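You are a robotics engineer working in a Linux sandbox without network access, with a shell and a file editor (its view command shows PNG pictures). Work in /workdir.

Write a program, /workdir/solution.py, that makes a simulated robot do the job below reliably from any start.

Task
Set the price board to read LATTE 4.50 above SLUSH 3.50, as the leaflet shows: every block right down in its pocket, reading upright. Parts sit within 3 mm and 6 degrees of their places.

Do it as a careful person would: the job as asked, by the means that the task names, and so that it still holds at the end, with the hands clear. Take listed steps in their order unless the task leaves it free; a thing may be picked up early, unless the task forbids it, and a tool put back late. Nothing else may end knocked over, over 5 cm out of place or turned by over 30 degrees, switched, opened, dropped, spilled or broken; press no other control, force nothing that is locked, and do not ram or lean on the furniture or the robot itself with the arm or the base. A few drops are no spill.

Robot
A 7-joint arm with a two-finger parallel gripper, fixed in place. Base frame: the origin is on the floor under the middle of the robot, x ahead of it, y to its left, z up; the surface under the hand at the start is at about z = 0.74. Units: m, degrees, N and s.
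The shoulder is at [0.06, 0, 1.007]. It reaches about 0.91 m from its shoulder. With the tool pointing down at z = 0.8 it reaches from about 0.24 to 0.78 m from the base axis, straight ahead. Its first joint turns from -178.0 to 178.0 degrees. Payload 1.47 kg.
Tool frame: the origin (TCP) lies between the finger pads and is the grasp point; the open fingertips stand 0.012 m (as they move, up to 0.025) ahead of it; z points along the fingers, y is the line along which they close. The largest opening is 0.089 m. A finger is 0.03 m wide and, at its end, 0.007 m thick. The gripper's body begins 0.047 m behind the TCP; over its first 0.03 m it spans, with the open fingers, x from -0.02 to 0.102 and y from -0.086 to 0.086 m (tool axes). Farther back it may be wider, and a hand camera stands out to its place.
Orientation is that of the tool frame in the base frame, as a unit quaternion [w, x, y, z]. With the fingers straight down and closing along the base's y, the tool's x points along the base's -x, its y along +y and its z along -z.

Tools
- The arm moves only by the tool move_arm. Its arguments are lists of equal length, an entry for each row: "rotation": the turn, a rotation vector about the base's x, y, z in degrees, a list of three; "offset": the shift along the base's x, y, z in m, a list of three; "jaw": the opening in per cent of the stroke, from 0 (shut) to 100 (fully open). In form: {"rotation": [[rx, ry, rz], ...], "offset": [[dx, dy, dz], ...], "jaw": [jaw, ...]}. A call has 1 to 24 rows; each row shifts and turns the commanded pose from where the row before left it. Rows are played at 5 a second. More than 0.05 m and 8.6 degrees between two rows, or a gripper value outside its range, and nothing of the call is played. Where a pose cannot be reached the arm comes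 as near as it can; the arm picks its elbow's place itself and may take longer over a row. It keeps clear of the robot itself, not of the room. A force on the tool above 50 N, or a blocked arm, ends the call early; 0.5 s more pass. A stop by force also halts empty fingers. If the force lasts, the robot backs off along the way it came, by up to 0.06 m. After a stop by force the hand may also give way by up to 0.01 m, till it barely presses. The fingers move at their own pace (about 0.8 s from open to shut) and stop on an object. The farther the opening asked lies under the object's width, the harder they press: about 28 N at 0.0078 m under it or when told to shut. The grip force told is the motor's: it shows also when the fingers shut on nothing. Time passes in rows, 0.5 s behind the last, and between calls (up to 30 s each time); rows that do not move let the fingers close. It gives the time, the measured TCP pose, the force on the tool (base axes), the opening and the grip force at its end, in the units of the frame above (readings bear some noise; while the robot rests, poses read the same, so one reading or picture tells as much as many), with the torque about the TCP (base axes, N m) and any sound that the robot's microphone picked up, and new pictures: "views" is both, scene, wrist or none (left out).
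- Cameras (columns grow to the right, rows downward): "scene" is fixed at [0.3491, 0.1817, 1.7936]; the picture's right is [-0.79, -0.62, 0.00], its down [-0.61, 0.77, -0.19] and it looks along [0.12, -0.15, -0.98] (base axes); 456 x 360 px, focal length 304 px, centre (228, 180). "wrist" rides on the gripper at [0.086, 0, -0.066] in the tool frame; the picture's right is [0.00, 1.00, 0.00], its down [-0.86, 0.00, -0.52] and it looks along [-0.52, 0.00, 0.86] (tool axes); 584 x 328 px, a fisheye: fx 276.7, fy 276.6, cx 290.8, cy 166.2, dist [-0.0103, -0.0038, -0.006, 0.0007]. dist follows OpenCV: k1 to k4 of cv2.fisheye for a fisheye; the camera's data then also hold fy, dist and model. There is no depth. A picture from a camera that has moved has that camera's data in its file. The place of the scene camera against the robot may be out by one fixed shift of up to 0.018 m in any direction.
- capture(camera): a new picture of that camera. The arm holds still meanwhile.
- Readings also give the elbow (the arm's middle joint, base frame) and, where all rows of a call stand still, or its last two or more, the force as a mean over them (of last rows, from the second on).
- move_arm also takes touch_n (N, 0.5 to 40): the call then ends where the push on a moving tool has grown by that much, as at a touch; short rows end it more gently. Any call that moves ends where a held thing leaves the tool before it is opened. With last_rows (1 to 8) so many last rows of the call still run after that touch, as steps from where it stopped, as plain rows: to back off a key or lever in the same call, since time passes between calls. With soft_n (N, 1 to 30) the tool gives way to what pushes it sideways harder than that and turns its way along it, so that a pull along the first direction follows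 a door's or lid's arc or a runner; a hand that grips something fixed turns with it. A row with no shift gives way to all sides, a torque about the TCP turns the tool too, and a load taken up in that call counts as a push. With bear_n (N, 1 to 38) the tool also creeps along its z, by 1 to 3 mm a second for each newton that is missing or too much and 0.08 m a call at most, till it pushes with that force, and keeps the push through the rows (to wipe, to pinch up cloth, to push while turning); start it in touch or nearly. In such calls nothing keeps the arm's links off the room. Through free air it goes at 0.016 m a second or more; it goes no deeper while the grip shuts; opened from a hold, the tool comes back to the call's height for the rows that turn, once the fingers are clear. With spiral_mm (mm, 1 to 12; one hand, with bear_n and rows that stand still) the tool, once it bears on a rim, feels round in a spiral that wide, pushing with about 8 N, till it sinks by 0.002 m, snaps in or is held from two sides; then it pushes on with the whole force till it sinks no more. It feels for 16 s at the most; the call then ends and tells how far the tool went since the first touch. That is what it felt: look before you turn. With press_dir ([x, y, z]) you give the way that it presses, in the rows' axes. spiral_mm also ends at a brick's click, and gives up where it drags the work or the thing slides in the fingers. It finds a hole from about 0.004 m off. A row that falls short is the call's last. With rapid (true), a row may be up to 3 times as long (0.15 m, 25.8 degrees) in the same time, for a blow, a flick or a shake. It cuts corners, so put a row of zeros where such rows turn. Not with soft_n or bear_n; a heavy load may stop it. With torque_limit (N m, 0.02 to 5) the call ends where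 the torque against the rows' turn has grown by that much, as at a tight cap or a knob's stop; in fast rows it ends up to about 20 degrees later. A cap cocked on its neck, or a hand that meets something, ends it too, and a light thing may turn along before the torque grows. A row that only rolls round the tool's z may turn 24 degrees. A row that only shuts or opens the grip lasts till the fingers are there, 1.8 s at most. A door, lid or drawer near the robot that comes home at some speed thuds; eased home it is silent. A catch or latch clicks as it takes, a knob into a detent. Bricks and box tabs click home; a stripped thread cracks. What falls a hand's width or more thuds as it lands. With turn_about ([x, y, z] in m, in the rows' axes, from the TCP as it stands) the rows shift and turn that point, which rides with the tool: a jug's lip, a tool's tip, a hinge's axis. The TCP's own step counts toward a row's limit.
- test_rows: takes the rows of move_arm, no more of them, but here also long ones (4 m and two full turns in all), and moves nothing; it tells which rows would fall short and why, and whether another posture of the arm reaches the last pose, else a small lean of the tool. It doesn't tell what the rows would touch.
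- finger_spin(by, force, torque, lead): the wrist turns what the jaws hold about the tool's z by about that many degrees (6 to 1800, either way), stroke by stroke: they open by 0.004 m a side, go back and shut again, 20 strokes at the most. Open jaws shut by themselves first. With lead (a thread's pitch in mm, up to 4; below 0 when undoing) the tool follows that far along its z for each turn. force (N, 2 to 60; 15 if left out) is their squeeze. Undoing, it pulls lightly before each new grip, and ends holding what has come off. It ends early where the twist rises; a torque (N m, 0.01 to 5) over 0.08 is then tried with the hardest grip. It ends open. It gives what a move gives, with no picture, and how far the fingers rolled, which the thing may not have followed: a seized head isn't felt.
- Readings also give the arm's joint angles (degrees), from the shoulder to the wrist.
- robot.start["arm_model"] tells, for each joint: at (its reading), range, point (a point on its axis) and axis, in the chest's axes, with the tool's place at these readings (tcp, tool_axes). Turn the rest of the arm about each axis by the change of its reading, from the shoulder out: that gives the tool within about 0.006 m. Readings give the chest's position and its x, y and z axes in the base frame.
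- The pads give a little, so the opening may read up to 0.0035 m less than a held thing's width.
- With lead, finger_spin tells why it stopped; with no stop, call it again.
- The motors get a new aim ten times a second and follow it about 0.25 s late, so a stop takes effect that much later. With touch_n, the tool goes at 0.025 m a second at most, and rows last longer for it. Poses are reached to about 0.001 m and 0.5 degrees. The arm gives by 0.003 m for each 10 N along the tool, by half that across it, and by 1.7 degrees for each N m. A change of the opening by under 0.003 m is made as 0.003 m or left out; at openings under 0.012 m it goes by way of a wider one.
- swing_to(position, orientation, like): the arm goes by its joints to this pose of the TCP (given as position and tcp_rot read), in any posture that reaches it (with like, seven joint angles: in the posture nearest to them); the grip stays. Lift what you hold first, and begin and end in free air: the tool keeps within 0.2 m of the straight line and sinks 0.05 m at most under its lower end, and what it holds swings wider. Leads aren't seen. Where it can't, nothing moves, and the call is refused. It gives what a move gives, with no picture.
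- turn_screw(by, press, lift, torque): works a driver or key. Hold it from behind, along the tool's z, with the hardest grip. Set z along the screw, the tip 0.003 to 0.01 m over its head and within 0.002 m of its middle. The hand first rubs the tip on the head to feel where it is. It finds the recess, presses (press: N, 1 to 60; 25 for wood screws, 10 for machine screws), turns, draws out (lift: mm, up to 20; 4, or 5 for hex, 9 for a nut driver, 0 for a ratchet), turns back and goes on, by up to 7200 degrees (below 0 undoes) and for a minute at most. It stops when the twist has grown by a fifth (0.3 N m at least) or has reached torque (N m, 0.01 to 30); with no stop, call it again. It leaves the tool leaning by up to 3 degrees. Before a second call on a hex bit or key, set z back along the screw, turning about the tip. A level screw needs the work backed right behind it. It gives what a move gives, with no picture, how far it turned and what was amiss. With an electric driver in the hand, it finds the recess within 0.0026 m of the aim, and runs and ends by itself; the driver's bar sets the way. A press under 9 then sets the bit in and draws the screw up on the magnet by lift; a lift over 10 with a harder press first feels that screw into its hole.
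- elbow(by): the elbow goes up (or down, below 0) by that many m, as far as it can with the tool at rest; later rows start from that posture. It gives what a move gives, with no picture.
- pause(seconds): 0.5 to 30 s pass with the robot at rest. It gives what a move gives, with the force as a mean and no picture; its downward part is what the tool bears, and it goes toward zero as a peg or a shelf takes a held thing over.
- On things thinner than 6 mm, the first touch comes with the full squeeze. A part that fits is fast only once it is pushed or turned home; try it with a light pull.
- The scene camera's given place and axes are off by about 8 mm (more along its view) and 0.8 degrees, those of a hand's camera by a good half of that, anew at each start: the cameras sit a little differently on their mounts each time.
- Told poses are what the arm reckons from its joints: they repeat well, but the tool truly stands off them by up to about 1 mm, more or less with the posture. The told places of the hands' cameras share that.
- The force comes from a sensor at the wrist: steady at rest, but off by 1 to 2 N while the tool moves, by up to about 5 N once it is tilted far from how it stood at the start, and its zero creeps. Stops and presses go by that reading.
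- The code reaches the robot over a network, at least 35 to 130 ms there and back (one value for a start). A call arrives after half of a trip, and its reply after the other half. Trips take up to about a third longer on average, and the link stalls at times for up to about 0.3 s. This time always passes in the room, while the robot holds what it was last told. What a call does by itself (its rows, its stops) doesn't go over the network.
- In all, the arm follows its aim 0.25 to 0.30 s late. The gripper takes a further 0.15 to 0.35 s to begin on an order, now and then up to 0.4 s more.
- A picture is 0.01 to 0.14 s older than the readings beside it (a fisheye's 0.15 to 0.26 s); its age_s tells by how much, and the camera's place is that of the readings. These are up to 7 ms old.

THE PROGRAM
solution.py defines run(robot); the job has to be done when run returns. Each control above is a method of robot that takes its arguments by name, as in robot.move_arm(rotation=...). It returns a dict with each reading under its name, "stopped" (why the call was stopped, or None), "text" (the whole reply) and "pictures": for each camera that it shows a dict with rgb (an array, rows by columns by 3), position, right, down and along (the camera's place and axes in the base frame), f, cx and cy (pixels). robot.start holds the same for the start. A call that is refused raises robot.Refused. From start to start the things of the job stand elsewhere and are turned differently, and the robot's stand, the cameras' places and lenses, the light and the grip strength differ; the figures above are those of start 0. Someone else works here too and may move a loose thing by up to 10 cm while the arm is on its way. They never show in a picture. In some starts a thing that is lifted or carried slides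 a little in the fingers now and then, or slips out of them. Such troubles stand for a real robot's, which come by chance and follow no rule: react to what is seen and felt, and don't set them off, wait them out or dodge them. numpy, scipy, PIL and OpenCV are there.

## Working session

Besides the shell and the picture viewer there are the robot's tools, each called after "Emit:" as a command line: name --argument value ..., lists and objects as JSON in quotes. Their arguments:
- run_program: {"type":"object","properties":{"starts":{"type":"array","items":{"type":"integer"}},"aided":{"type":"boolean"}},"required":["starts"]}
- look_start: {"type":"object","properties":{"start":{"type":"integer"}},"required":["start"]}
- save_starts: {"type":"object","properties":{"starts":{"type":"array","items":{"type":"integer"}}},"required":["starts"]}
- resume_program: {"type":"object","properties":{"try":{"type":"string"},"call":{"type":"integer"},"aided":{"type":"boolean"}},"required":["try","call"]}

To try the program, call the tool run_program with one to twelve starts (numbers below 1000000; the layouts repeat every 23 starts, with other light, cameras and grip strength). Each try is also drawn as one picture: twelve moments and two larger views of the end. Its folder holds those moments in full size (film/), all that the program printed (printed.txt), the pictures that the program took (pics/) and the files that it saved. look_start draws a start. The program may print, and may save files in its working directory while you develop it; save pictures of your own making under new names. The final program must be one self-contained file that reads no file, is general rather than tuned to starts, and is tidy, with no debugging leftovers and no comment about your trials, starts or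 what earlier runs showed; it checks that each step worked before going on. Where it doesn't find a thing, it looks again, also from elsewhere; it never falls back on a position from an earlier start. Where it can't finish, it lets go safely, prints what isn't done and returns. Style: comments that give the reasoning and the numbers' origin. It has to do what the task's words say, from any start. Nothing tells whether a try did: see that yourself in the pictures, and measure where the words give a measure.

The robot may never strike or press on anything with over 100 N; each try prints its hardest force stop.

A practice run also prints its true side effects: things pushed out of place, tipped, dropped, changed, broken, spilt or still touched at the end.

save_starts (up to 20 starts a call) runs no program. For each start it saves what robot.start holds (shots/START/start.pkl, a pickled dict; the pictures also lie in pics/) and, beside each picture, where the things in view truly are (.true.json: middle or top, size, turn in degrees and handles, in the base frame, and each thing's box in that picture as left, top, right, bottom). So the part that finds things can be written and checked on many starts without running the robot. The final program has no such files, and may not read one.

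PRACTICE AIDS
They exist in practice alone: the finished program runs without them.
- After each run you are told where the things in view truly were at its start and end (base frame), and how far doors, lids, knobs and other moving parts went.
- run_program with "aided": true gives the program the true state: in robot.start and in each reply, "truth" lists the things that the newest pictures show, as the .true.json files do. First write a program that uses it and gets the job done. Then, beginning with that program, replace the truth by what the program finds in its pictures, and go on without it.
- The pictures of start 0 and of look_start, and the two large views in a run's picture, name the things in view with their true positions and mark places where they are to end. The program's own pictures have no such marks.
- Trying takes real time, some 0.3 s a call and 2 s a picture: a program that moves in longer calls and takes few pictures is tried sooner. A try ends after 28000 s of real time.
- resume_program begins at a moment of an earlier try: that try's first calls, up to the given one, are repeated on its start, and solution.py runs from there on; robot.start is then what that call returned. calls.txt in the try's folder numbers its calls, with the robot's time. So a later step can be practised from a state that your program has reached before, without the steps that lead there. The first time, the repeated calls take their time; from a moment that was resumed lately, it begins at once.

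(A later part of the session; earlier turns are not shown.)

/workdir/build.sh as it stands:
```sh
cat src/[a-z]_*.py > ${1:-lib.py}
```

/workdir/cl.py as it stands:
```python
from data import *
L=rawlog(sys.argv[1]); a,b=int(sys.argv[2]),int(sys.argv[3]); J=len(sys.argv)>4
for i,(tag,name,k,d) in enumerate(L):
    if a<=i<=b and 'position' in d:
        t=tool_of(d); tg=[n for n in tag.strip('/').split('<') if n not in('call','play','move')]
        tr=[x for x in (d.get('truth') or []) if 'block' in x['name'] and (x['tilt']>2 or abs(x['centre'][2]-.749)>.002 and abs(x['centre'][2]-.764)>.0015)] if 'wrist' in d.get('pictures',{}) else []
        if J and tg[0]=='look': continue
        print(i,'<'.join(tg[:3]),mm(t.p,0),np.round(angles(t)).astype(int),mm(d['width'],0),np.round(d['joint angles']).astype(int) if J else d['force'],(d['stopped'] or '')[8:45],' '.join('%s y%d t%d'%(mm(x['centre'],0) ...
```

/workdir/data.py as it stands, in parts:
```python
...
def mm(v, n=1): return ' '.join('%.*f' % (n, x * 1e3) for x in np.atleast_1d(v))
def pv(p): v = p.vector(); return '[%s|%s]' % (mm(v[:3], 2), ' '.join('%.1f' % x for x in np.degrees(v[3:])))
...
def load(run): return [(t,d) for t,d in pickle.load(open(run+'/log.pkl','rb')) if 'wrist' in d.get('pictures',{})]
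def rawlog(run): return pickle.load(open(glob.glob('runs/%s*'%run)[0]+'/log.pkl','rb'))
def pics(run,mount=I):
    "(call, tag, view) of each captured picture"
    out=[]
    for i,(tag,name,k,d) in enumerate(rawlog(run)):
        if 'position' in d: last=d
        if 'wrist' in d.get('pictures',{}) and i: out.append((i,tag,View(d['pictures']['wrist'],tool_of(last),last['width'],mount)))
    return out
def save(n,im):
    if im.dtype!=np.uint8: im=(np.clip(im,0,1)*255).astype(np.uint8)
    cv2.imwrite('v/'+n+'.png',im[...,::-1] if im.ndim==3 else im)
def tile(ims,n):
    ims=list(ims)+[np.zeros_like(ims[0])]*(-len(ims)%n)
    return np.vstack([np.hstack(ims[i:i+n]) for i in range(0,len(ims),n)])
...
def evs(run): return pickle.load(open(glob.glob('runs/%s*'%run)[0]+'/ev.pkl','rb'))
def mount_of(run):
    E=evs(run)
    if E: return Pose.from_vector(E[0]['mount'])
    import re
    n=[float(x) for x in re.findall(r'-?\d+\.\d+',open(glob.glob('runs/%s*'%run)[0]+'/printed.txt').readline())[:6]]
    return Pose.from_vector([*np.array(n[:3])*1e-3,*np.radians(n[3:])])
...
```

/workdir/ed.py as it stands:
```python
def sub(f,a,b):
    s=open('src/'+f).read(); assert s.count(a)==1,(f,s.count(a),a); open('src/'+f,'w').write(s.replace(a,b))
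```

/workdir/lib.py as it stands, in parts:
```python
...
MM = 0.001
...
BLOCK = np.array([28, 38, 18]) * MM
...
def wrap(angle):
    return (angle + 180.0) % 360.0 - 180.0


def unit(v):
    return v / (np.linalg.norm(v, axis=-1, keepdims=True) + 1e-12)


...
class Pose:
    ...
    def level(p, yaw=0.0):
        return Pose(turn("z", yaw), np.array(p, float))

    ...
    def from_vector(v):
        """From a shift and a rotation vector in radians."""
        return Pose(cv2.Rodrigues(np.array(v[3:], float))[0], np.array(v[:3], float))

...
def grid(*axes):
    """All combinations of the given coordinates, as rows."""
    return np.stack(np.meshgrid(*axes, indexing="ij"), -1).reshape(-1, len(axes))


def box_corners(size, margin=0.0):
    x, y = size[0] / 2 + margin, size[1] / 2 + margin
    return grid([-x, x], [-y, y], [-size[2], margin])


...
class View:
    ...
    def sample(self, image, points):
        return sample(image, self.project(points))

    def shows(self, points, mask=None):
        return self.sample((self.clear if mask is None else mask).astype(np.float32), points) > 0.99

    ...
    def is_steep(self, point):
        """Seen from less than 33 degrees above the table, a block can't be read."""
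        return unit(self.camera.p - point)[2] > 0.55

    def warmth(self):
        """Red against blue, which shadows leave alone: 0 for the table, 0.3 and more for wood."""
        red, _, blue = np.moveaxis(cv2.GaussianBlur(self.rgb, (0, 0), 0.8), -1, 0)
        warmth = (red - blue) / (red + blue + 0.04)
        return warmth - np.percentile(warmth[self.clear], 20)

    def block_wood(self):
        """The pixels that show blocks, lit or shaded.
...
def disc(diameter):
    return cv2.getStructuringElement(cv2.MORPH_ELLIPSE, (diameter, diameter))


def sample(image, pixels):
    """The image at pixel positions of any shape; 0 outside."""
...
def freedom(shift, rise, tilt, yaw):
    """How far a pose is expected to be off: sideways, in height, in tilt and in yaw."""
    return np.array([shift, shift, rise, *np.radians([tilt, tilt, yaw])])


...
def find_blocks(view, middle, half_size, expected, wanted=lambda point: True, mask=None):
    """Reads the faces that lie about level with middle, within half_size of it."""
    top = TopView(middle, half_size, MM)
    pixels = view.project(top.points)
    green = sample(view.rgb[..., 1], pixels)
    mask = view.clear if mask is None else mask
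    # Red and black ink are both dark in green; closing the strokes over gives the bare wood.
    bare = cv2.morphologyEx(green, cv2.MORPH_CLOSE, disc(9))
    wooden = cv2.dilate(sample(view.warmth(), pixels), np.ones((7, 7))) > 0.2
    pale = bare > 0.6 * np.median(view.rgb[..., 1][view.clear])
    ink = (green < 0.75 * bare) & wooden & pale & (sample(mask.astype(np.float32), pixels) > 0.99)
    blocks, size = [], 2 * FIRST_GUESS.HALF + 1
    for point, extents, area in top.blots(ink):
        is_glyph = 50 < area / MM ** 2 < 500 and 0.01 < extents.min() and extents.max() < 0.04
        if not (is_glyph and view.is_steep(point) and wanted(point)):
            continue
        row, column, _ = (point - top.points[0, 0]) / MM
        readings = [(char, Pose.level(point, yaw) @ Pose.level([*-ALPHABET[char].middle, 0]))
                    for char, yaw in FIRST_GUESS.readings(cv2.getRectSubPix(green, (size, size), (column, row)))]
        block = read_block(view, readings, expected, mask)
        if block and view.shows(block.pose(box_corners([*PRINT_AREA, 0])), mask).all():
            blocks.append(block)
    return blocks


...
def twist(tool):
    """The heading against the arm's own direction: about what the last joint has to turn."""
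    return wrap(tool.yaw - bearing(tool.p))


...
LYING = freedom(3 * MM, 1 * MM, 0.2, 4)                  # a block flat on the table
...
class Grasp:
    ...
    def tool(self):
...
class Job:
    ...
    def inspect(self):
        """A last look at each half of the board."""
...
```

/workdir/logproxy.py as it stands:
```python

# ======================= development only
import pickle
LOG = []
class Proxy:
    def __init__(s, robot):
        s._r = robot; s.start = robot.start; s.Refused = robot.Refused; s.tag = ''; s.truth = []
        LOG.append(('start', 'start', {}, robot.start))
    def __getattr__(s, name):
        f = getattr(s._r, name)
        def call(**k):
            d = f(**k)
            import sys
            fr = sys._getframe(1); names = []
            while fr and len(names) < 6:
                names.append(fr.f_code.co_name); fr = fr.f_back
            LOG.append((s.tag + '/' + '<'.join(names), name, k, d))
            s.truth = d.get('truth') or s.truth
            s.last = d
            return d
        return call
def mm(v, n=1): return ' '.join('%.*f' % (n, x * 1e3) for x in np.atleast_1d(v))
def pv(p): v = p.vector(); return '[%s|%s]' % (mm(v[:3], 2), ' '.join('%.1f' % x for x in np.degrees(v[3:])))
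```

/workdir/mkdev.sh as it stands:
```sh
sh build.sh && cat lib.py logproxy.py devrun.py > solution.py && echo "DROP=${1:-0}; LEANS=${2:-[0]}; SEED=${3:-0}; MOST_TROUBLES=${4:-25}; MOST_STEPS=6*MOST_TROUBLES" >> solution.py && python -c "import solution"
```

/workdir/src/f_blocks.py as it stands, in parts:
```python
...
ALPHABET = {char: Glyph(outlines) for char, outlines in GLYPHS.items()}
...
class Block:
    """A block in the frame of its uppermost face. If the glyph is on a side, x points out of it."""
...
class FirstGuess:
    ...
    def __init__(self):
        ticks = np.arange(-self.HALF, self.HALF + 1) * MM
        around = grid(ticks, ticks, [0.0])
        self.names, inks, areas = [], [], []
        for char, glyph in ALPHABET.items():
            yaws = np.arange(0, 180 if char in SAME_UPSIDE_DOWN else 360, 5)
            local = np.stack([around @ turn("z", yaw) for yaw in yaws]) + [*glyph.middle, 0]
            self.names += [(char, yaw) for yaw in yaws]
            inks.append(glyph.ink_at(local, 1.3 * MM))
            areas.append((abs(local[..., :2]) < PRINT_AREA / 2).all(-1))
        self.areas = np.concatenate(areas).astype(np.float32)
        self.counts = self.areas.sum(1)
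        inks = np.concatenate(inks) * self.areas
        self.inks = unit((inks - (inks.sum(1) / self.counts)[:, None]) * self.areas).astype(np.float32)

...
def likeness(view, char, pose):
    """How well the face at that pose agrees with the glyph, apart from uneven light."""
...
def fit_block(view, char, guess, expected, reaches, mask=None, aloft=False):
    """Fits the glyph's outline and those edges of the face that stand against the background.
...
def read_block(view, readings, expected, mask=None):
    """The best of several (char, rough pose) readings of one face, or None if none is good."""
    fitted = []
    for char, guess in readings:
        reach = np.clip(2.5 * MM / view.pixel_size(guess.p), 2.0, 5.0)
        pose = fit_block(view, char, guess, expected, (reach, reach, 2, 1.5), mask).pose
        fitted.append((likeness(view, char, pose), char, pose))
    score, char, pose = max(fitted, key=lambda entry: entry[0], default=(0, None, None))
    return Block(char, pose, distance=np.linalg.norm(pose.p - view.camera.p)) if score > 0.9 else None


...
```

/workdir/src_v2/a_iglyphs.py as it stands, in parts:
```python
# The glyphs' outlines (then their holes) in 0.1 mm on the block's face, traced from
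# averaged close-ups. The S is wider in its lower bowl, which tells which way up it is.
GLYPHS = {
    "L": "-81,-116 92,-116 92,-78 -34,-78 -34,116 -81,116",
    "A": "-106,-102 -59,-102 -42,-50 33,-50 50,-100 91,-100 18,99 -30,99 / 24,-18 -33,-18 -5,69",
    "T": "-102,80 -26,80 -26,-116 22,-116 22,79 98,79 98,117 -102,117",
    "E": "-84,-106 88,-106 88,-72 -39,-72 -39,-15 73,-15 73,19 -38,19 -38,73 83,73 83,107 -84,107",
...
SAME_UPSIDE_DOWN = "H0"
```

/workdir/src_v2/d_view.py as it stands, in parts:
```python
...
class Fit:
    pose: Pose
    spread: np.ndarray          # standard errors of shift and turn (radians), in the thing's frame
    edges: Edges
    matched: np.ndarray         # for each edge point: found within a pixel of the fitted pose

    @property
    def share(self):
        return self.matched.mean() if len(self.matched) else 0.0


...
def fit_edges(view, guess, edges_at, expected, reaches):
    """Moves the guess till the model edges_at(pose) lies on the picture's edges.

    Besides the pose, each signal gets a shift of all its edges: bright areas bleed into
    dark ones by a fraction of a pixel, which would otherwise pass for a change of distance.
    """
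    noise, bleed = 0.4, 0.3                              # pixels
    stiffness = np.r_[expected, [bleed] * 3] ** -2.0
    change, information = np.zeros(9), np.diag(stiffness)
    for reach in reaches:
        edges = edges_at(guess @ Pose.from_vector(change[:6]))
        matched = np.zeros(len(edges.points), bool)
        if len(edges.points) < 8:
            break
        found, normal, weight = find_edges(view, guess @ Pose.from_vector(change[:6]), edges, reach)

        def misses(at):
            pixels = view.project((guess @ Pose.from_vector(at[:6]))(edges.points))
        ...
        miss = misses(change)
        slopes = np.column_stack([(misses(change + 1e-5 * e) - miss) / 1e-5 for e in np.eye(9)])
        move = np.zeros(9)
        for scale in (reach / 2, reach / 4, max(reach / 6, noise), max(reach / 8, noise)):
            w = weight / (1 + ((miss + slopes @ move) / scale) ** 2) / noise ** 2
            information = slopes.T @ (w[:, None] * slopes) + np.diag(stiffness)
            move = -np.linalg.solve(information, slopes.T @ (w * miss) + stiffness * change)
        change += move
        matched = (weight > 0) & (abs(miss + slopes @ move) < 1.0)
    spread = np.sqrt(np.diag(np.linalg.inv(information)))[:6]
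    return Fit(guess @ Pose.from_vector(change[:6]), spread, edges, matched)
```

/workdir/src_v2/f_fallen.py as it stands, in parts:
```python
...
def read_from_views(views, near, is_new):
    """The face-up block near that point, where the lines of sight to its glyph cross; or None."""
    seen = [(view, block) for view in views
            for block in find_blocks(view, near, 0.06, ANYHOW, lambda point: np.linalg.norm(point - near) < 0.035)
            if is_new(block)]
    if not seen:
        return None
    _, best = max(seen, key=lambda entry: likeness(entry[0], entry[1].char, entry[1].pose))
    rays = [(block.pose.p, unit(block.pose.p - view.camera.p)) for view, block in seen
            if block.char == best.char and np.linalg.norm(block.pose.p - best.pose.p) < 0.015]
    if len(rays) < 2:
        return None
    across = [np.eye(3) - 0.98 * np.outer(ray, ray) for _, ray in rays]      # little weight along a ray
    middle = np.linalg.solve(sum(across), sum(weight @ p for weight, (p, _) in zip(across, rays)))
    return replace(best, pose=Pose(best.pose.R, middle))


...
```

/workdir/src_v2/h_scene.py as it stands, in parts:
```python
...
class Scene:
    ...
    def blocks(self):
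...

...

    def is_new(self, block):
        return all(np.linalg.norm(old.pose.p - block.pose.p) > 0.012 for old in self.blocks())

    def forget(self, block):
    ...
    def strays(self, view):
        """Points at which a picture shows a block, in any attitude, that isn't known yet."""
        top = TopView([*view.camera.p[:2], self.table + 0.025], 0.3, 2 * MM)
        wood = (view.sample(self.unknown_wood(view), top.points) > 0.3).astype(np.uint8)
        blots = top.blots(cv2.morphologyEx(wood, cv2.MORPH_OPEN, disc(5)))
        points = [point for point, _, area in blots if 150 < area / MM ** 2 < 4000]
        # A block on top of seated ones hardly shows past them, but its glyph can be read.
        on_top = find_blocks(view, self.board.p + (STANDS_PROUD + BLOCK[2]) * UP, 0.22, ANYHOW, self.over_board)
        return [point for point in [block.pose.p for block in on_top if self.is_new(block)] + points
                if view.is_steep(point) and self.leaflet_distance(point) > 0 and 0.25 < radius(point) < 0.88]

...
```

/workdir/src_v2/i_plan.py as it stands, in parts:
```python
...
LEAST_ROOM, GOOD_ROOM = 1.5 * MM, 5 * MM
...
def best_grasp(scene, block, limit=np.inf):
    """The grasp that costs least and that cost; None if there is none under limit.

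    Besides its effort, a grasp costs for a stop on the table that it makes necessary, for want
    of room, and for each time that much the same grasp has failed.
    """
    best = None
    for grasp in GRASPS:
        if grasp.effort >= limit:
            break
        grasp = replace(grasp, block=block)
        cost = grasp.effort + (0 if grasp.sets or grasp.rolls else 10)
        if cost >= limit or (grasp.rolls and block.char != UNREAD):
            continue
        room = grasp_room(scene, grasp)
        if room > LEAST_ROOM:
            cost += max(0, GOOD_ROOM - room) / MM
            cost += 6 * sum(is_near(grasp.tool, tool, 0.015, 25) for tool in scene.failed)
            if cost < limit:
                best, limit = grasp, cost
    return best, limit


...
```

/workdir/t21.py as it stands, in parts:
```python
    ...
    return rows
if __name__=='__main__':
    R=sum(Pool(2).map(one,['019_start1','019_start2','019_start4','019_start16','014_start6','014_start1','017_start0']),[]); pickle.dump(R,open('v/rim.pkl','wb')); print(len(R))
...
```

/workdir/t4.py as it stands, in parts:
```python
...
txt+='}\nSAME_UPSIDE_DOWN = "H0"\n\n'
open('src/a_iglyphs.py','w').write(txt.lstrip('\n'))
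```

```bash
cd /workdir && grep -n "spread\b" src/*.py | head; python - <<'EOF'
import textwrap
from ed import sub
ns={}; exec(open('src/a_iglyphs.py').read(),ns); G=ns['GLYPHS']
sh={'L':(0,1),'A':(4,1),'T':(1,1),'E':(1,1),'S':(-4,1),'U':(-1,0),'H':(0,0),'4':(5,1),'5':(-2,0),'3':(0,0),'0':(0,1)}
out='''
# The glyphs' outlines (then their holes) in 0.1 mm on the block's face, traced from
# averaged close-ups. Even these tell which way up they are: the S by its wider lower bowl,
# the H by its bar being 0.4 mm over the middle, the 0 by standing 0.3 mm left of it.
GLYPHS = {
'''
for c,s in G.items():
    t=' '.join(p if p=='/' else '%d,%d'%tuple(int(a)+d for a,d in zip(p.split(','),sh[c])) for p in s.split())
    ls=textwrap.wrap(t,96,break_on_hyphens=False)
    out+='    "%s": '%c+'\n         '.join('"%s%s"'%(l,' ' if k<len(ls)-1 else '') for k,l in enumerate(ls))+',\n'
out+='}\nSAME_UPSIDE_DOWN = "H0"                                  # to the eye\n'
open('src/a_iglyphs.py','w').write(out)
sub('d_view.py','''    spread: np.ndarray          # standard errors of shift and turn (radians), in the thing's frame
    edges: Edges
    matched: np.ndarray         # for each edge point: found within a pixel of the fitted pose
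''','''    edges: Edges
    matched: np.ndarray         # for each edge point: found within a pixel of the fitted pose
    misfit: float               # about 0.1 for each 0.1 pixels that the edges are off
''')
sub('d_view.py','''    change, information = np.zeros(9), np.diag(stiffness)
''','''    change, misfit = np.zeros(9), np.inf
''')
sub('d_view.py','''        matched = (weight > 0) & (abs(miss + slopes @ move) < 1.0)
    spread = np.sqrt(np.diag(np.linalg.inv(information)))[:6]
    return Fit(guess @ Pose.from_vector(change[:6]), spread, edges, matched)
''','''        miss = abs(miss + slopes @ move)
        matched, misfit = (weight > 0) & (miss < 1.0), np.mean(weight * np.log1p((miss / noise) ** 2))
    return Fit(guess @ Pose.from_vector(change[:6]), edges, matched, misfit)
''')
sub('d_view.py','''    misfit: float               # about 0.1 for each 0.1 pixels that the edges are off
''','''    misfit: float               # about 0.1 for a good fit, 1 for a wrong one
''')
sub('f_blocks.py','''        for char, glyph in ALPHABET.items():
            yaws = np.arange(0, 180 if char in SAME_UPSIDE_DOWN else 360, 5)
''','''        yaws = np.arange(0, 360, 5)
        for char, glyph in ALPHABET.items():
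''')
sub('f_blocks.py','''        pose = fit_block(view, char, guess, expected, (reach, reach, 2, 1.5), mask).pose
        fitted.append((likeness(view, char, pose), char, pose))
    score, char, pose = max(fitted, key=lambda entry: entry[0], default=(0, None, None))
    return Block(char, pose, distance=np.linalg.norm(pose.p - view.camera.p)) if score > 0.9 else None
''','''        fit = fit_block(view, char, guess, expected, (reach, reach, 2, 1.5), mask)
        score = likeness(view, char, fit.pose)
        if score > 0.9:
            # Only the misfit takes in where the glyph stands between the face's edges.
            block = Block(char, fit.pose, distance=np.linalg.norm(fit.pose.p - view.camera.p))
            fitted.append((score - 0.3 * fit.misfit, block))
    return max(fitted, key=lambda entry: entry[0], default=(0, None))[1]
''')
sub('i_plan.py','''    Besides its effort, a grasp costs for a stop on the table that it makes necessary, for want
    of room, and for each time that much the same grasp has failed.''','''    Besides its effort, a grasp costs for a stop on the table that it makes necessary, for want
    of room, for each time that much the same grasp has failed, and a little for the wrist's twist.''')
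sub('i_plan.py','''            cost += max(0, GOOD_ROOM - room) / MM
''','''            cost += max(0, GOOD_ROOM - room) / MM + abs(twist(grasp.tool)) / 1000
''')
EOF
sh build.sh; OMP_NUM_THREADS=1 python t21.py;  OMP_NUM_THREADS=1 python t19.py; python - <<'EOF'
import pickle,numpy as np
for x in pickle.load(open('/workdir/v/sym.pkl','rb')):
    if x[2] in '0' or not x[3]: print(x[0],x[1],x[2],x[3],'%.3f %6.1f %6.1f az %4.0f el %.2f'%(x[4],x[5],x[6]*1e3,x[7],x[8]))
EOF
```

```text
src/d_view.py:191:    spread: np.ndarray          # standard errors of shift and turn (radians), in the thing's frame
src/d_view.py:234:    spread = np.sqrt(np.diag(np.linalg.inv(information)))[:6]
src/d_view.py:235:    return Fit(guess @ Pose.from_vector(change[:6]), spread, edges, matched)
src/f_fallen.py:42:    for spread in np.geomspace(1, 0.05, 16):
src/f_fallen.py:48:        change = random.normal(size=(len(best), 6)) * spread
493
{'L': ([-0.02, 0.03], 71), 'A': ([-0.07, 0.0], 24), 'T': ([-0.02, 0.03], 61), 'E': ([0.03, -0.01], 36), 'S': ([0.08, -0.01], 123), 'U': ([-0.0, 0.03], 25), 'H': ([-0.01, 0.0], 35), '4': ([-0.1, -0.01], 15), '5': ([0.08, 0.04], 34), '3': ([-0.03, 0.03], 30), '0': ([-0.03, 0.01], 39)}
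bx by theta px lightx lighty [ 0.01  0.03 -0.07 -0.13  0.07 -0.01] res [0.04 0.12 0.21]
017_start0 0.01 0.04
019_start1 0.03 0.07
019_start16 -0.03 0.06
019_start2 -0.04 0.08
019_start4 0.01 0.08
S 0 0.15 3 read right 1.00 edge ok 1.00 [60.4 61.8 67.4 67.5] lik ok 1.00 [78.3 78.5 79.2 79.6]
S 0.15 0.2 15 read right 1.00 edge ok 1.00 [29.  36.9 56.5 65.9] lik ok 1.00 [48.6 48.8 72.  81.2]
S 0.2 0.27 4 read right 1.00 edge ok 1.00 [14.9 16.5 25.2 44.8] lik ok 1.00 [36.3 38.3 45.  62.6]
S 0.27 0.5 22 read right 1.00 edge ok 1.00 [ 6.5 13.1 19.9 23.7] lik ok 1.00 [33.6 36.7 43.8 50.7]
H 0 0.15 2 read right 1.00 edge ok 1.00 [18.  18.1 18.5 18.9] lik ok 1.00 [18.6 19.  20.8 22.5]
H 0.15 0.2 8 read right 1.00 edge ok 1.00 [ 8.1  8.1 11.4 14.8] lik ok 1.00 [ 9.4 11.2 16.5 19.8]
H 0.2 0.27 1 read right 1.00 edge ok 1.00 [7.3 7.3 7.3 7.3] lik ok 1.00 [10.7 10.7 10.7 10.7]
H 0.27 0.5 11 read right 1.00 edge ok 1.00 [2.1 2.3 3.9 5.8] lik ok 1.00 [ 3.   3.6  5.3 10.7]
0 0.15 0.2 12 read right 0.92 edge ok 0.92 [-1.6  3.8 15.9 23.6] lik ok 0.75 [-4.1 -2.5  1.7  4.1]
0 0.2 0.27 2 read right 1.00 edge ok 1.00 [ 6.1  6.7  8.9 11.1] lik ok 1.00 [2.8 2.8 2.9 3.1]
0 0.27 0.5 6 read right 1.00 edge ok 1.00 [1.7 1.7 2.2 5.2] lik ok 1.00 [1.5 1.7 3.5 6.3]
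019_start1 14 0 True 0.400    3.3    7.6 az   29 el 0.80
019_start1 258 0 True 0.263    6.1    2.8 az  103 el 0.58
019_start1 285 0 True 0.180    3.6    2.1 az  115 el 0.85
019_start1 348 0 True 0.173   23.7    3.3 az   -4 el 0.97
019_start1 359 0 True 0.154   17.7   -2.3 az    2 el 0.83
019_start1 362 0 False 0.154   -1.6   -4.1 az -179 el 0.83
019_start2 14 0 True 0.355    7.1    4.9 az   28 el 0.91
019_start2 164 0 True 0.192   26.8    5.5 az   93 el 0.68
019_start2 212 0 True 0.157   23.2    4.2 az    0 el 0.83
019_start4 14 0 True 0.349    1.7    1.9 az  -37 el 0.91
019_start4 147 0 True 0.152   15.0    1.7 az  180 el 0.83
019_start16 14 0 True 0.388    2.4    2.2 az   30 el 0.83
019_start16 69 0 True 0.201   11.7    3.1 az   44 el 0.65
019_start16 260 0 True 0.159    5.8    1.7 az  -38 el 0.90
019_start16 305 0 True 0.198    8.8    1.5 az   85 el 0.66
019_start16 378 0 True 0.167   19.1    3.0 az    2 el 0.99
019_start16 389 0 True 0.154   16.9    0.6 az   -1 el 0.84
019_start16 392 0 True 0.155    8.7   -2.6 az  180 el 0.84
014_start6 13 0 True 0.421    1.7    1.5 az   43 el 0.78
017_start0 13 0 True 0.376    2.1    5.0 az   48 el 0.86
```

```bash
cd /workdir && sh mkdev.sh 0.25 "[0,0,45,60]" 2 40
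```

```text
(no output)
```

Emit:
run_program --starts '[0,7]' --aided true

```text
start 0: the program ran to its end; ended at 655 s after 385 calls; force stops 0; side effects: none; picture: runs/020_start0/film.png
truly, at the start (base frame, m): price board middle [0.597, 0.089, 0.751], turned -90.0 degrees; letter block middle [0.747, 0.346, 0.749], turned -116.0 degrees; letter block middle [0.525, -0.15, 0.749], turned -114.0 degrees; letter block middle [0.728, -0.229, 0.749], turned 143.0 degrees; letter block middle [0.612, -0.257, 0.749], turned -86.0 degrees; letter block middle [0.64, 0.356, 0.749], turned -72.0 degrees; number block middle [0.595, -0.173, 0.749], turned -86.0 degrees; number block middle [0.752, 0.162, 0.749], turned 151.0 degrees; number block middle [0.715, 0.414, 0.749], turned 141.0 degrees; letter block middle [0.396, -0.145, 0.749], turned -46.0 degrees; letter block middle [0.646, 0.426, 0.749], turned -93.0 degrees; letter block middle [0.748, -0.078, 0.749], turned -11.0 degrees; letter block middle [0.475, 0.366, 0.749], turned -84.0 degrees; letter block middle [0.665, -0.162, 0.749], turned -138.0 degrees; number block middle [0.754, 0.226, 0.749], turned 140.0 degrees; number block middle [0.467, 0.221, 0.749], turned 32.0 degrees
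truly, at the end (base frame, m): price board middle [0.59, 0.088, 0.751], turned -90.0 degrees; letter block middle [0.564, 0.211, 0.764], turned -90.0 degrees; letter block middle [0.632, 0.211, 0.764], turned -90.0 degrees; letter block middle [0.632, 0.17, 0.764], turned -90.0 degrees; letter block middle [0.632, 0.129, 0.764], turned -90.0 degrees; letter block middle [0.632, 0.088, 0.764], turned -90.0 degrees; number block middle [0.633, 0.017, 0.764], turned -90.0 degrees; number block middle [0.633, -0.036, 0.764], turned -90.0 degrees; number block middle [0.565, -0.077, 0.764], turned -90.0 degrees; letter block middle [0.564, 0.252, 0.764], turned -90.0 degrees; letter block middle [0.632, 0.252, 0.764], turned -90.0 degrees; letter block middle [0.564, 0.17, 0.764], turned -90.0 degrees; letter block middle [0.564, 0.129, 0.764], turned -90.0 degrees; letter block middle [0.565, 0.088, 0.764], turned -90.0 degrees; number block middle [0.565, 0.017, 0.764], turned -90.0 degrees; number block middle [0.565, -0.036, 0.764], turned -89.0 degrees
misfit 2.0 ready 28 16  828 28 |30 5 Looking again: DROP l0.
study38(5 h18 t0 z749 true t0 err 0 -1 -0) |49 U . |64 T . |79 S .. |104 S . |123 H . |140 T . |157 0 . |172 4 Looking again: the block slipped out of the fingers.
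|180 E . |197 A . |214 4 . |231 5 . |249 5 . |265 3 q3 l10 s0 k0 o9 |275 3 . |292 L q1 l10 s0 k0 o9 |302 L . |318 0 q3 l20 s0 k0 o9 Looking again: the block slipped out of the fingers.
study324(0 h18 t0 z749 true t0 err -0 0 -0) |330 L q2 l20 s0 k0 o9 |340 L . |356 0 q2 l30 s0 k0 o9 |366 0 . Done: the board reads LATTE 4.50 above SLUSH 3.50.

start 7: the program ran to its end; ended at 1324 s after 682 calls; force stops 0; side effects: none; picture: runs/020_start7/film.png
truly, at the start (base frame, m): price board middle [0.521, 0.047, 0.751], turned -80.0 degrees; letter block middle [0.685, 0.263, 0.749], turned -99.0 degrees; letter block middle [0.463, -0.193, 0.749], turned -87.0 degrees; letter block middle [0.794, -0.235, 0.749], turned 179.0 degrees; letter block middle [0.576, -0.294, 0.749], turned -89.0 degrees; letter block middle [0.609, 0.289, 0.749], turned -93.0 degrees; number block middle [0.563, -0.215, 0.749], turned -69.0 degrees; number block middle [0.72, 0.083, 0.749], turned -154.0 degrees; number block middle [0.607, 0.421, 0.749], turned -160.0 degrees; letter block middle [0.427, -0.281, 0.749], turned -168.0 degrees; letter block middle [0.694, 0.365, 0.749], turned -126.0 degrees; letter block middle [0.719, -0.125, 0.749], turned 24.0 degrees; letter block middle [0.412, 0.374, 0.749], turned -96.0 degrees; letter block middle [0.65, -0.23, 0.749], turned -130.0 degrees; number block middle [0.747, 0.2, 0.749], turned -17.0 degrees; number block middle [0.516, 0.305, 0.749], turned -40.0 degrees
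truly, at the end (base frame, m): price board middle [0.515, 0.047, 0.751], turned -80.0 degrees; letter block middle [0.529, 0.216, 0.764], turned -81.0 degrees; letter block middle [0.536, 0.176, 0.764], turned -80.0 degrees; letter block middle [0.543, 0.135, 0.764], turned -80.0 degrees; letter block middle [0.55, 0.095, 0.765], turned -80.0 degrees; letter block middle [0.557, 0.054, 0.764], turned -80.0 degrees; number block middle [0.569, -0.016, 0.764], turned -80.0 degrees; number block middle [0.511, -0.079, 0.764], turned -80.0 degrees; number block middle [0.585, -0.108, 0.764], turned -81.0 degrees; letter block middle [0.483, 0.083, 0.764], turned -81.0 degrees; letter block middle [0.469, 0.164, 0.764], turned -80.0 degrees; letter block middle [0.476, 0.124, 0.764], turned -80.0 degrees; letter block middle [0.462, 0.205, 0.764], turned -81.0 degrees; letter block middle [0.49, 0.043, 0.764], turned -80.0 degrees; number block middle [0.502, -0.027, 0.764], turned -80.0 degrees; number block middle [0.578, -0.068, 0.764], turned -81.0 degrees
misfit 1.0 ready 28 16  784 48 |32 0 . |47 S . Looking again: the block 0 doesn't lie as it did.
|70 4 . |87 S . |102 L . |119 E . |135 T Looking again: DROP l60.
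study149(None true t1 err -7 12 22) study161(None true t0 err -1 -13 21) study170(None true t1 err -5 -15 24) study180(None true t1 err -5 -12 24) |194 A . |211 H . |228 5 . study245(U h18 t0 z749 true t0 err 1 -1 0) Looking again: the block U doesn't lie as it did.
|259 3 . |277 0 . study295(U h18 t0 z749 true t0 err 1 -1 0) Looking again: the block U doesn't lie as it did.
|309 U q3 l0 s0 k0 o9 study322(U h18 t0 z749 true t0 err 0 -0 0) Looking again: the block U doesn't lie as it did.
study337(U h18 t0 z749 true t0 err 0 -0 0) Looking again: the block U doesn't lie as it did.
study352(U h18 t0 z749 true t0 err -0 -0 0) Looking again: the block U doesn't lie as it did.
study367(U h18 t0 z749 true t0 err 0 -1 0) Looking again: the block U doesn't lie as it did.
|381 U q3 l0 s0 k0 o9 study391(U h18 t0 z749 true t0 err -0 -1 0) Looking again: the block U doesn't lie as it did.
study405(U h18 t0 z749 true t0 err 0 -1 0) Looking again: the block U doesn't lie as it did.
study422(U h18 t0 z749 true t0 err 0 -1 0) Looking again: the block U doesn't lie as it did.
study436(U h18 t0 z749 true t0 err 0 -1 0) Looking again: the block U doesn't lie as it did.
|450 U q3 l0 s0 k0 o9 study460(U h18 t0 z749 true t0 err 0 -1 0) Looking again: the block U doesn't lie as it did.
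study476(U h18 t0 z749 true t0 err -0 -1 0) Looking again: the block U doesn't lie as it did.
study491(U h18 t0 z749 true t0 err -0 -1 0) Looking again: the block U doesn't lie as it did.
study508(U h18 t0 z749 true t0 err -0 -1 0) Looking again: the block U doesn't lie as it did.
|525 U q3 l0 s0 k0 o9 |535 U . |552 5 q2 l10 s0 k0 o9 |562 5 Looking again: DROP l60.
|575 5 . |592 L q2 l10 s0 k0 o9 |602 L . |618 T q2 l30 s0 k0 o9 |628 T . |645 T q1 l50 s0 k0 o9 |663 T . Done: the board reads LATTE 4.50 above SLUSH 3.50.
```

```bash
cd /workdir && python cl.py 020_start7 135 150 | cut -c1-200; python cl.py 020_start7 240 246 | cut -c1-200;python cl.py 020_start7 305 324 | cut -c1-200; cat > t22.py <<'EOF'
from data import *
run='020_start7'; P={i:v for i,t,v in pics(run,mount_of(run))}; E=[e for e in evs(run) if e['kind']=='study']
for e in E[:4]: print(e['first'],mm(e['point'],0))
for i in (244,321):
    v=P[i]
    for b in find_blocks(v,np.r_[v.tool.p[:2],.758],.1,LYING):
        f=fit_block(v,b.char,b.pose,freedom(.02,.02,12,5),(3,2,2,1.5)).pose
        print(i,b.char,mm(b.pose.p,0),np.linalg.norm(f.p-v.camera.p)/b.distance,f.tilt)
ii=[i for i in P if 143<i<152][:3]+[244,321,162]
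print(ii); save('a',tile([P[i].rgb for i in ii],3))
EOF
python t22.py
```

```text
135 feel<take<take 576 -294 772 [-89   0   0] 53 [-0.2, 0.5, -0.2]  
136 grip<take<take 576 -293 772 [-89   0   0] 38 [-0.1, 0.8, 0.3]  
137 go<rise<take 576 -294 817 [-89   0   0] 38 [-0.2, 0.3, -0.5]  
138 go<set_block<step 612 136 817 [23 60  1] 38 [-0.4, 0.5, 0.5]  
139 set_block<step<work 505 81 819 [24 60  0] 60 [-0.4, 0.5, 0.5]  
140 go<rise<stand_clear 505 82 850 [24 60  0] 60 [-0.4, 0.4, 0.7]  
141 unwind<stand_clear<recover 451 49 999 [25 60 -1] 89 [-0.3, 0.4, 0.5]  
142 unwind<stand_clear<recover 450 50 1001 [0 0 0] 89 [0.0, 0.8, -0.1]  
143 go<look_from<take_stock 488 42 913 [10 20  0] 89 [-0.3, 0.3, 0.2]  
144 look<look_from<take_stock 488 42 913 [10 20  0] 89 [-0.2, 0.4, 0.2]  
145 go<look_from<take_stock 450 49 889 [ 7 20  0] 89 [-0.2, 0.2, 0.1]  
146 look<look_from<take_stock 451 50 889 [ 7 20  0] 89 [-0.1, 0.1, 0.1]  
147 go<look_from<take_stock 356 298 970 [45 25  0] 89 [0.0, 0.6, 0.3]  
148 look<look_from<take_stock 356 297 970 [45 25  0] 89 [-0.2, 0.6, 0.3]  
149 go<look_from<study 553 66 861 [143   0   0] 89 [0.0, 0.6, -0.2]  
150 look<look_from<study 553 66 861 [143   0   0] 89 [-0.1, 0.4, -0.2]  
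240 grip<release<set_block 579 -68 787 [-80  -1   0] 50 [-0.1, 0.5, -0.3]  
241 go<rise<set_block 579 -68 832 [-80  -1   0] 50 [0.0, 0.6, -0.3]  
242 look<see_home<see_home 579 -68 832 [-80  -1   0] 50 [0.1, 0.6, -0.3]  
243 go<look_from<look_at 720 -126 818 [-156    0    0] 53 [-0.1, 0.5, 0.3]  
244 look<look_from<look_at 719 -126 818 [-156    0    0] 53 [0.0, 0.4, 0.1]  
245 go<rise<stand_clear 719 -126 851 [-156    0    0] 53 [-0.3, 0.8, 0.0]  
246 go<look_from<study 711 -129 840 [-146    0    0] 89 [-0.1, 0.3, -0.1]  
305 go<look_from<take_stock 488 42 913 [ 9 20  0] 89 [-0.2, 0.4, -0.1]  
306 look<look_from<take_stock 488 42 913 [ 9 20  0] 89 [-0.1, 0.4, -0.1]  
307 go<look_from<look_at 720 -126 818 [-66   0   0] 42 [0.0, 0.5, -0.2]  
308 look<look_from<look_at 720 -126 818 [-66   0   0] 42 [0.0, 0.6, -0.4]  
309 feel<take<take 719 -125 773 [-66   0   0] 42 [0.0, 0.6, 0.0]  
310 grip<take<take 719 -125 773 [-66   0   0] 28 [0.0, 0.7, -0.2]  
311 go<rise<take 719 -125 818 [-66   0   0] 28 [-0.1, 0.4, -0.5]  
312 go<look_from<put_aside 686 -133 818 [-57   0   0] 28 [-0.4, 0.3, -0.5]  
313 look<look_from<put_aside 686 -133 818 [-57   0   0] 28 [-0.4, 0.3, -0.5]  687 -133 793 y33 t0
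314 feel<put_aside<step 686 -133 774 [-57   0   0] 28 [-0.1, 0.3, 0.4] in row 8: the force on the tool chang 
315 grip<release<put_aside 686 -133 774 [-57   0   0] 40 [-0.1, 0.3, 0.0]  
316 go<rise<put_aside 686 -133 819 [-57   0   0] 40 [-0.1, 0.7, -0.5]  
317 go<rise<stand_clear 686 -133 850 [-57   0   0] 40 [-0.3, 0.4, -0.4]  
318 unwind<stand_clear<step 450 49 999 [-57   0   0] 89 [0.3, 0.4, -0.2]  
319 unwind<stand_clear<step 450 50 999 [0 0 0] 89 [-0.2, 0.8, -0.3]  
320 go<look_from<look_at 686 -133 818 [33  0  0] 52 [-0.3, 0.5, -0.1]  
321 look<look_from<look_at 686 -133 818 [33  0  0] 52 [-0.2, 0.5, -0.2]  
322 go<rise<stand_clear 686 -133 850 [33  0  0] 52 [0.0, 0.6, -0.1]  
323 go<look_from<study 694 -130 841 [123   0   0] 89 [0.1, 0.5, -0.1]  
324 look<look_from<study 694 -130 841 [123   0   0] 89 [0.0, 0.5, -0.1]  
149 553 67 786
161 485 70 785
170 555 40 788
180 567 -27 788
[144, 146, 148, 244, 321, 162]Traceback (most recent call last):
  File "/workdir/t22.py", line 10, in <module>
    print(ii); save('a',tile([P[i].rgb for i in ii],3))
                              ~^^^
KeyError: 162
```

View /workdir/v/a.png

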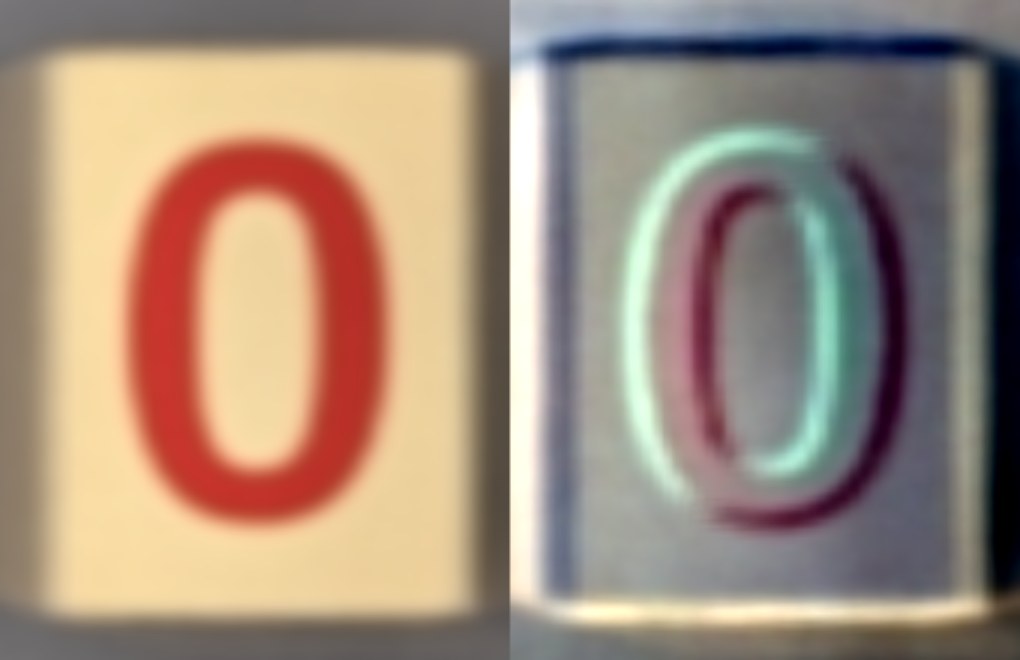

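```bash
cd /workdir && sed -i 's/\[244,321,162\]/[244,321,150]/' t22.py && python t22.py
```

```text
149 553 67 786
161 485 70 785
170 555 40 788
180 567 -27 788
[144, 146, 148, 244, 321, 150]
```

View /workdir/v/a.png

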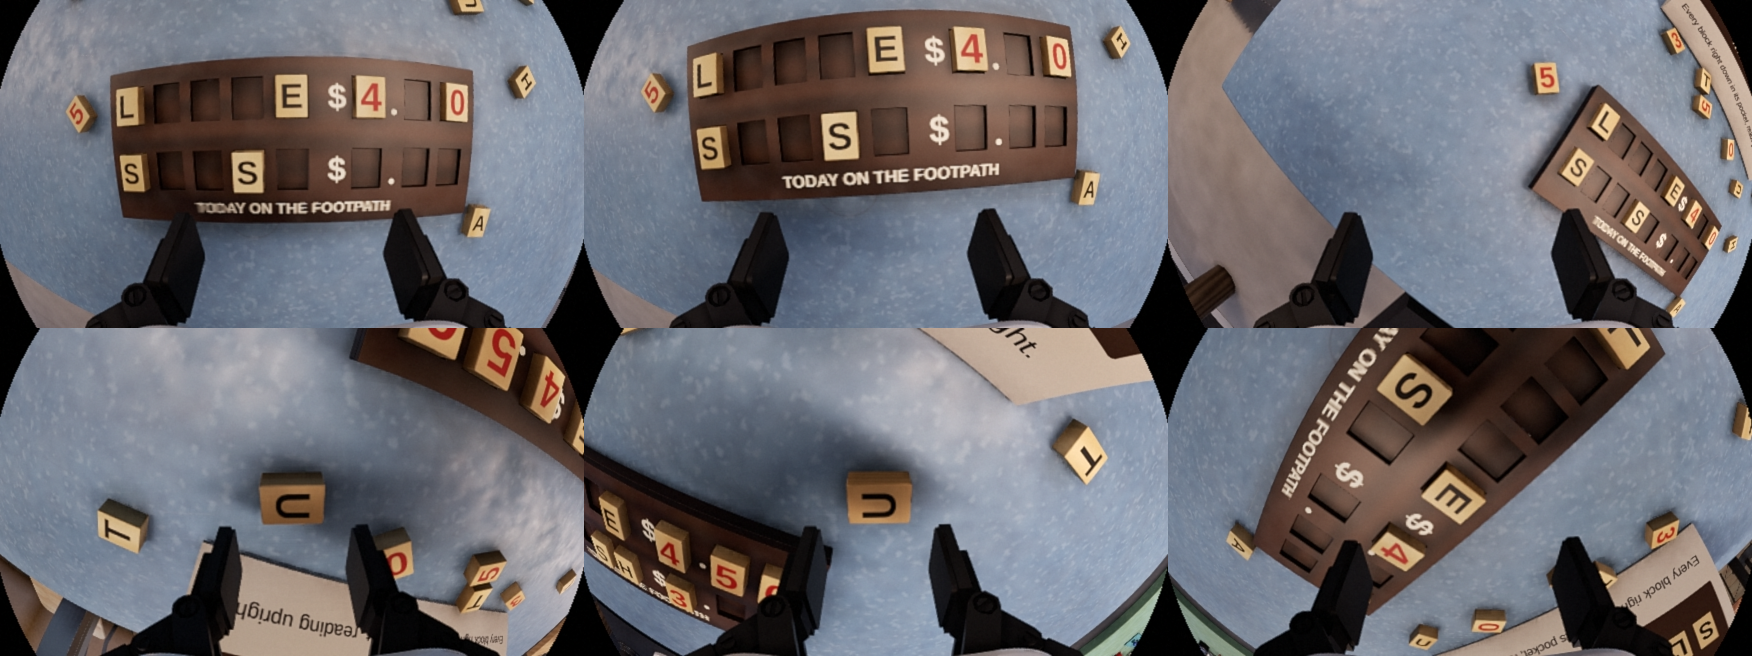

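```bash
cd /workdir && cat > t23.py <<'EOF'
from data import *
import lib,time,inspect
from multiprocessing import Pool
src=inspect.getsource(lib.find_blocks)
def variant(a,b):
    ns=dict(vars(lib)); s=src
    for x,y in zip(a,b): assert x in s; s=s.replace(x,y)
    exec(s,ns); return ns['find_blocks']
W='wooden = cv2.dilate(sample(view.warmth(), pixels), np.ones((7, 7))) > 0.2'; PA='pale = bare > 0.6 * np.median(view.rgb[..., 1][view.clear])'
VAR={'old':lib.find_blocks,'pale.3':variant([PA],[PA.replace('0.6','0.3')]),'nopale':variant([PA],['pale=True']),
 'wood':variant([W,PA],['wooden = cv2.morphologyEx(sample(view.block_wood().astype(np.float32), pixels), cv2.MORPH_CLOSE, disc(11)) > 0.5','pale=True'])}
def one(run):
    P=pics(run,mount_of(run)); L=rawlog(run); rows=[]
    for i,tag,v in P:
        T=[x for x in L[i][3].get('truth') or [] if 'block' in x['name']]
        if not T or not('look_at' in tag or 'survey' in tag): continue
        F=[Pose.level(np.add(x['centre'],[0,0,.009]),x['yaw']) for x in T if abs(x['centre'][2]-.749)<.001 and x['tilt']<1]
        hs=.15 if 'look_at' in tag else .36; c=v.tool.p if 'look_at' in tag else v.camera.p
        F=[p for p in F if v.is_steep(p.p) and v.shows(p(box_corners([*BLOCK[:2],0]))).all() and abs(p.p-c)[:2].max()<hs-.025]
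        r={}
        for k,f in VAR.items():
            t0=time.process_time(); B=f(v,np.r_[c[:2],.758],hs,LYING); t=time.process_time()-t0
            miss=[p for p in F if not any(np.linalg.norm(b.pose.p-p.p)<.008 for b in B)]
            r[k]=(len(F),len(miss),sum(np.linalg.norm((p.p-v.tool.p)[:2])<.06 for p in miss) if 'look_at' in tag else 0,len(B),t)
        w=v.block_wood().astype(np.float32); red,g,b=np.moveaxis(np.log(cv2.GaussianBlur(v.rgb,(0,0),1.2)+.05),-1,0); ab=(g-b)-.8*(red-g); ab-=np.median(ab[v.clear])
        A=[np.median(v.sample(ab,p(grid([-.0115,.0115],[-.016,0,.016],[0.])))) for p in F]
        rows.append((run,i,r,A))
    return rows
if __name__=='__main__':
    R=sum(Pool(2).map(one,sys.argv[1:]),[])
    for run in sys.argv[1:]:
        print(run,{k:np.sum([r[2][k] for r in R if r[0]==run],0).round().astype(int).tolist() for k in VAR},np.percentile(sum([r[3] for r in R if r[0]==run],[]),[0,5,50]).round(2))
    print([(r[0],r[1],r[2]['wood'][:3]) for r in R if r[2]['wood'][1]])
EOF
time OMP_NUM_THREADS=1 python t23.py 020_start7 020_start0 019_start1 019_start2 019_start4 019_start16
```

```text
020_start7 {'old': [98, 14, 14, 98, 3], 'pale.3': [98, 0, 0, 112, 3], 'nopale': [98, 0, 0, 112, 3], 'wood': [98, 2, 0, 110, 3]} [0.12 0.13 0.19]
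020_start0 {'old': [68, 4, 0, 75, 2], 'pale.3': [68, 4, 0, 75, 2], 'nopale': [68, 4, 0, 75, 2], 'wood': [68, 6, 0, 73, 2]} [0.1  0.12 0.19]
019_start1 {'old': [60, 1, 0, 72, 2], 'pale.3': [60, 1, 0, 72, 2], 'nopale': [60, 1, 0, 72, 2], 'wood': [60, 3, 0, 70, 2]} [0.09 0.11 0.19]
019_start2 {'old': [57, 0, 0, 72, 1], 'pale.3': [57, 0, 0, 72, 2], 'nopale': [57, 0, 0, 72, 2], 'wood': [57, 0, 0, 71, 2]} [0.09 0.12 0.18]
019_start4 {'old': [70, 12, 0, 65, 1], 'pale.3': [70, 12, 0, 65, 2], 'nopale': [70, 12, 0, 65, 2], 'wood': [70, 12, 0, 65, 2]} [0.09 0.1  0.17]
019_start16 {'old': [63, 2, 0, 71, 2], 'pale.3': [63, 2, 0, 71, 2], 'nopale': [63, 2, 0, 71, 2], 'wood': [63, 4, 0, 69, 2]} [0.11 0.11 0.17]
[('020_start7', 4, (5, 1, 0)), ('020_start7', 6, (9, 1, 0)), ('020_start0', 6, (8, 2, 0)), ('020_start0', 8, (6, 1, 0)), ('020_start0', 12, (8, 1, 0)), ('020_start0', 14, (7, 1, 0)), ('020_start0', 139, (2, 1, np.int64(0))), ('019_start1', 4, (2, 1, 0)), ('019_start1', 8, (6, 2, 0)), ('019_start4', 4, (6, 4, 0)), ('019_start4', 6, (7, 4, 0)), ('019_start4', 8, (6, 1, 0)), ('019_start4', 14, (7, 3, 0)), ('019_start16', 6, (6, 1, 0)), ('019_start16', 8, (4, 1, 0)), ('019_start16', 14, (7, 1, 0)), ('019_start16', 45, (2, 1, np.int64(0)))]
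real	0m31.302s
user	0m53.544s
sys	0m2.695s
```

```bash
cd /workdir && python - <<'EOF'
from ed import sub
sub('f_blocks.py','''    pale = bare > 0.6 * np.median(view.rgb[..., 1][view.clear])
    ink = (green < 0.75 * bare) & wooden & pale & (sample''','''    ink = (green < 0.75 * bare) & wooden & (sample''')
sub('h_scene.py','''    def is_new(self, block):
        return all(np.linalg.norm(old.pose.p - block.pose.p) > 0.012 for old in self.blocks())
''','''    def is_new(self, view, block):
        """Unless one of its kind is known on that line of sight; a picture tells distance poorly."""
        sight = unit(block.pose.p - view.camera.p)
        return all(np.linalg.norm(np.cross(old.pose.p - view.camera.p, sight)) > 0.01
                   for old in self.blocks() if old.char == block.char)
''')
sub('h_scene.py','''        return [point for point in [block.pose.p for block in on_top if self.is_new(block)] + points
                if view''','''        points = [block.pose.p for block in on_top if self.is_new(view, block)] + points
        return [point for point in points
                if view''')
sub('f_fallen.py','if is_new(block)]','if is_new(view, block)]')
EOF
sh build.sh; cat > t24.py <<'EOF'
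from data import *
run=sys.argv[1]; P=pics(run,mount_of(run)); L=rawlog(run)
for i,tag,v in P[:7]:
    T=[x for x in L[i][3].get('truth') or [] if 'block' in x['name']]
    F=[Pose.level(np.add(x['centre'],[0,0,.009]),x['yaw']) for x in T]
    F=[p for p in F if v.is_steep(p.p) and v.shows(p(box_corners([*BLOCK[:2],0]))).all()]
    B=find_blocks(v,np.r_[v.camera.p[:2],.758],.36,LYING)
    print(i,[(lambda b:b.char+':'+mm(np.linalg.norm(b.pose.p-p.p),0)+'@'+mm(np.linalg.norm(p.p-v.camera.p),0))(min(B,key=lambda b:np.linalg.norm(b.pose.p-p.p))) for p in F if B])
print(pv(mount_of(run)))
EOF
python t24.py 019_start4
```

```text
4 ['S:272@528', 'S:201@463', '5:289@507', 'S:167@451', 'S:0@355', 'S:253@496', '5:1@329']
6 ['T:89@430', 'T:205@516', 'T:2@440', 'T:70@424', 'S:87@442', 'T:68@489', 'S:3@419', 'T:128@448', '5:3@376']
8 ['A:2@310', 'T:1@317', '4:1@338', '0:123@510', 'S:1@321', 'U:2@432']
10 ['T:1@347', 'T:2@325', '4:2@323', 'U:209@489', 'S:2@332', 'U:3@379', 'H:1@327', 'U:271@546']
12 ['L:2@363', 'H:98@500', 'E:2@343', '5:1@320', '0:3@423', 'L:2@368', 'U:1@383', 'H:2@447', '3:2@332']
14 ['E:90@469', 'E:2@421', 'E:117@485', '0:1@349', 'L:1@398', 'S:1@326', 'E:56@457']
19 []
[1.07 4.05 0.12|-0.4 0.3 -0.4]
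```

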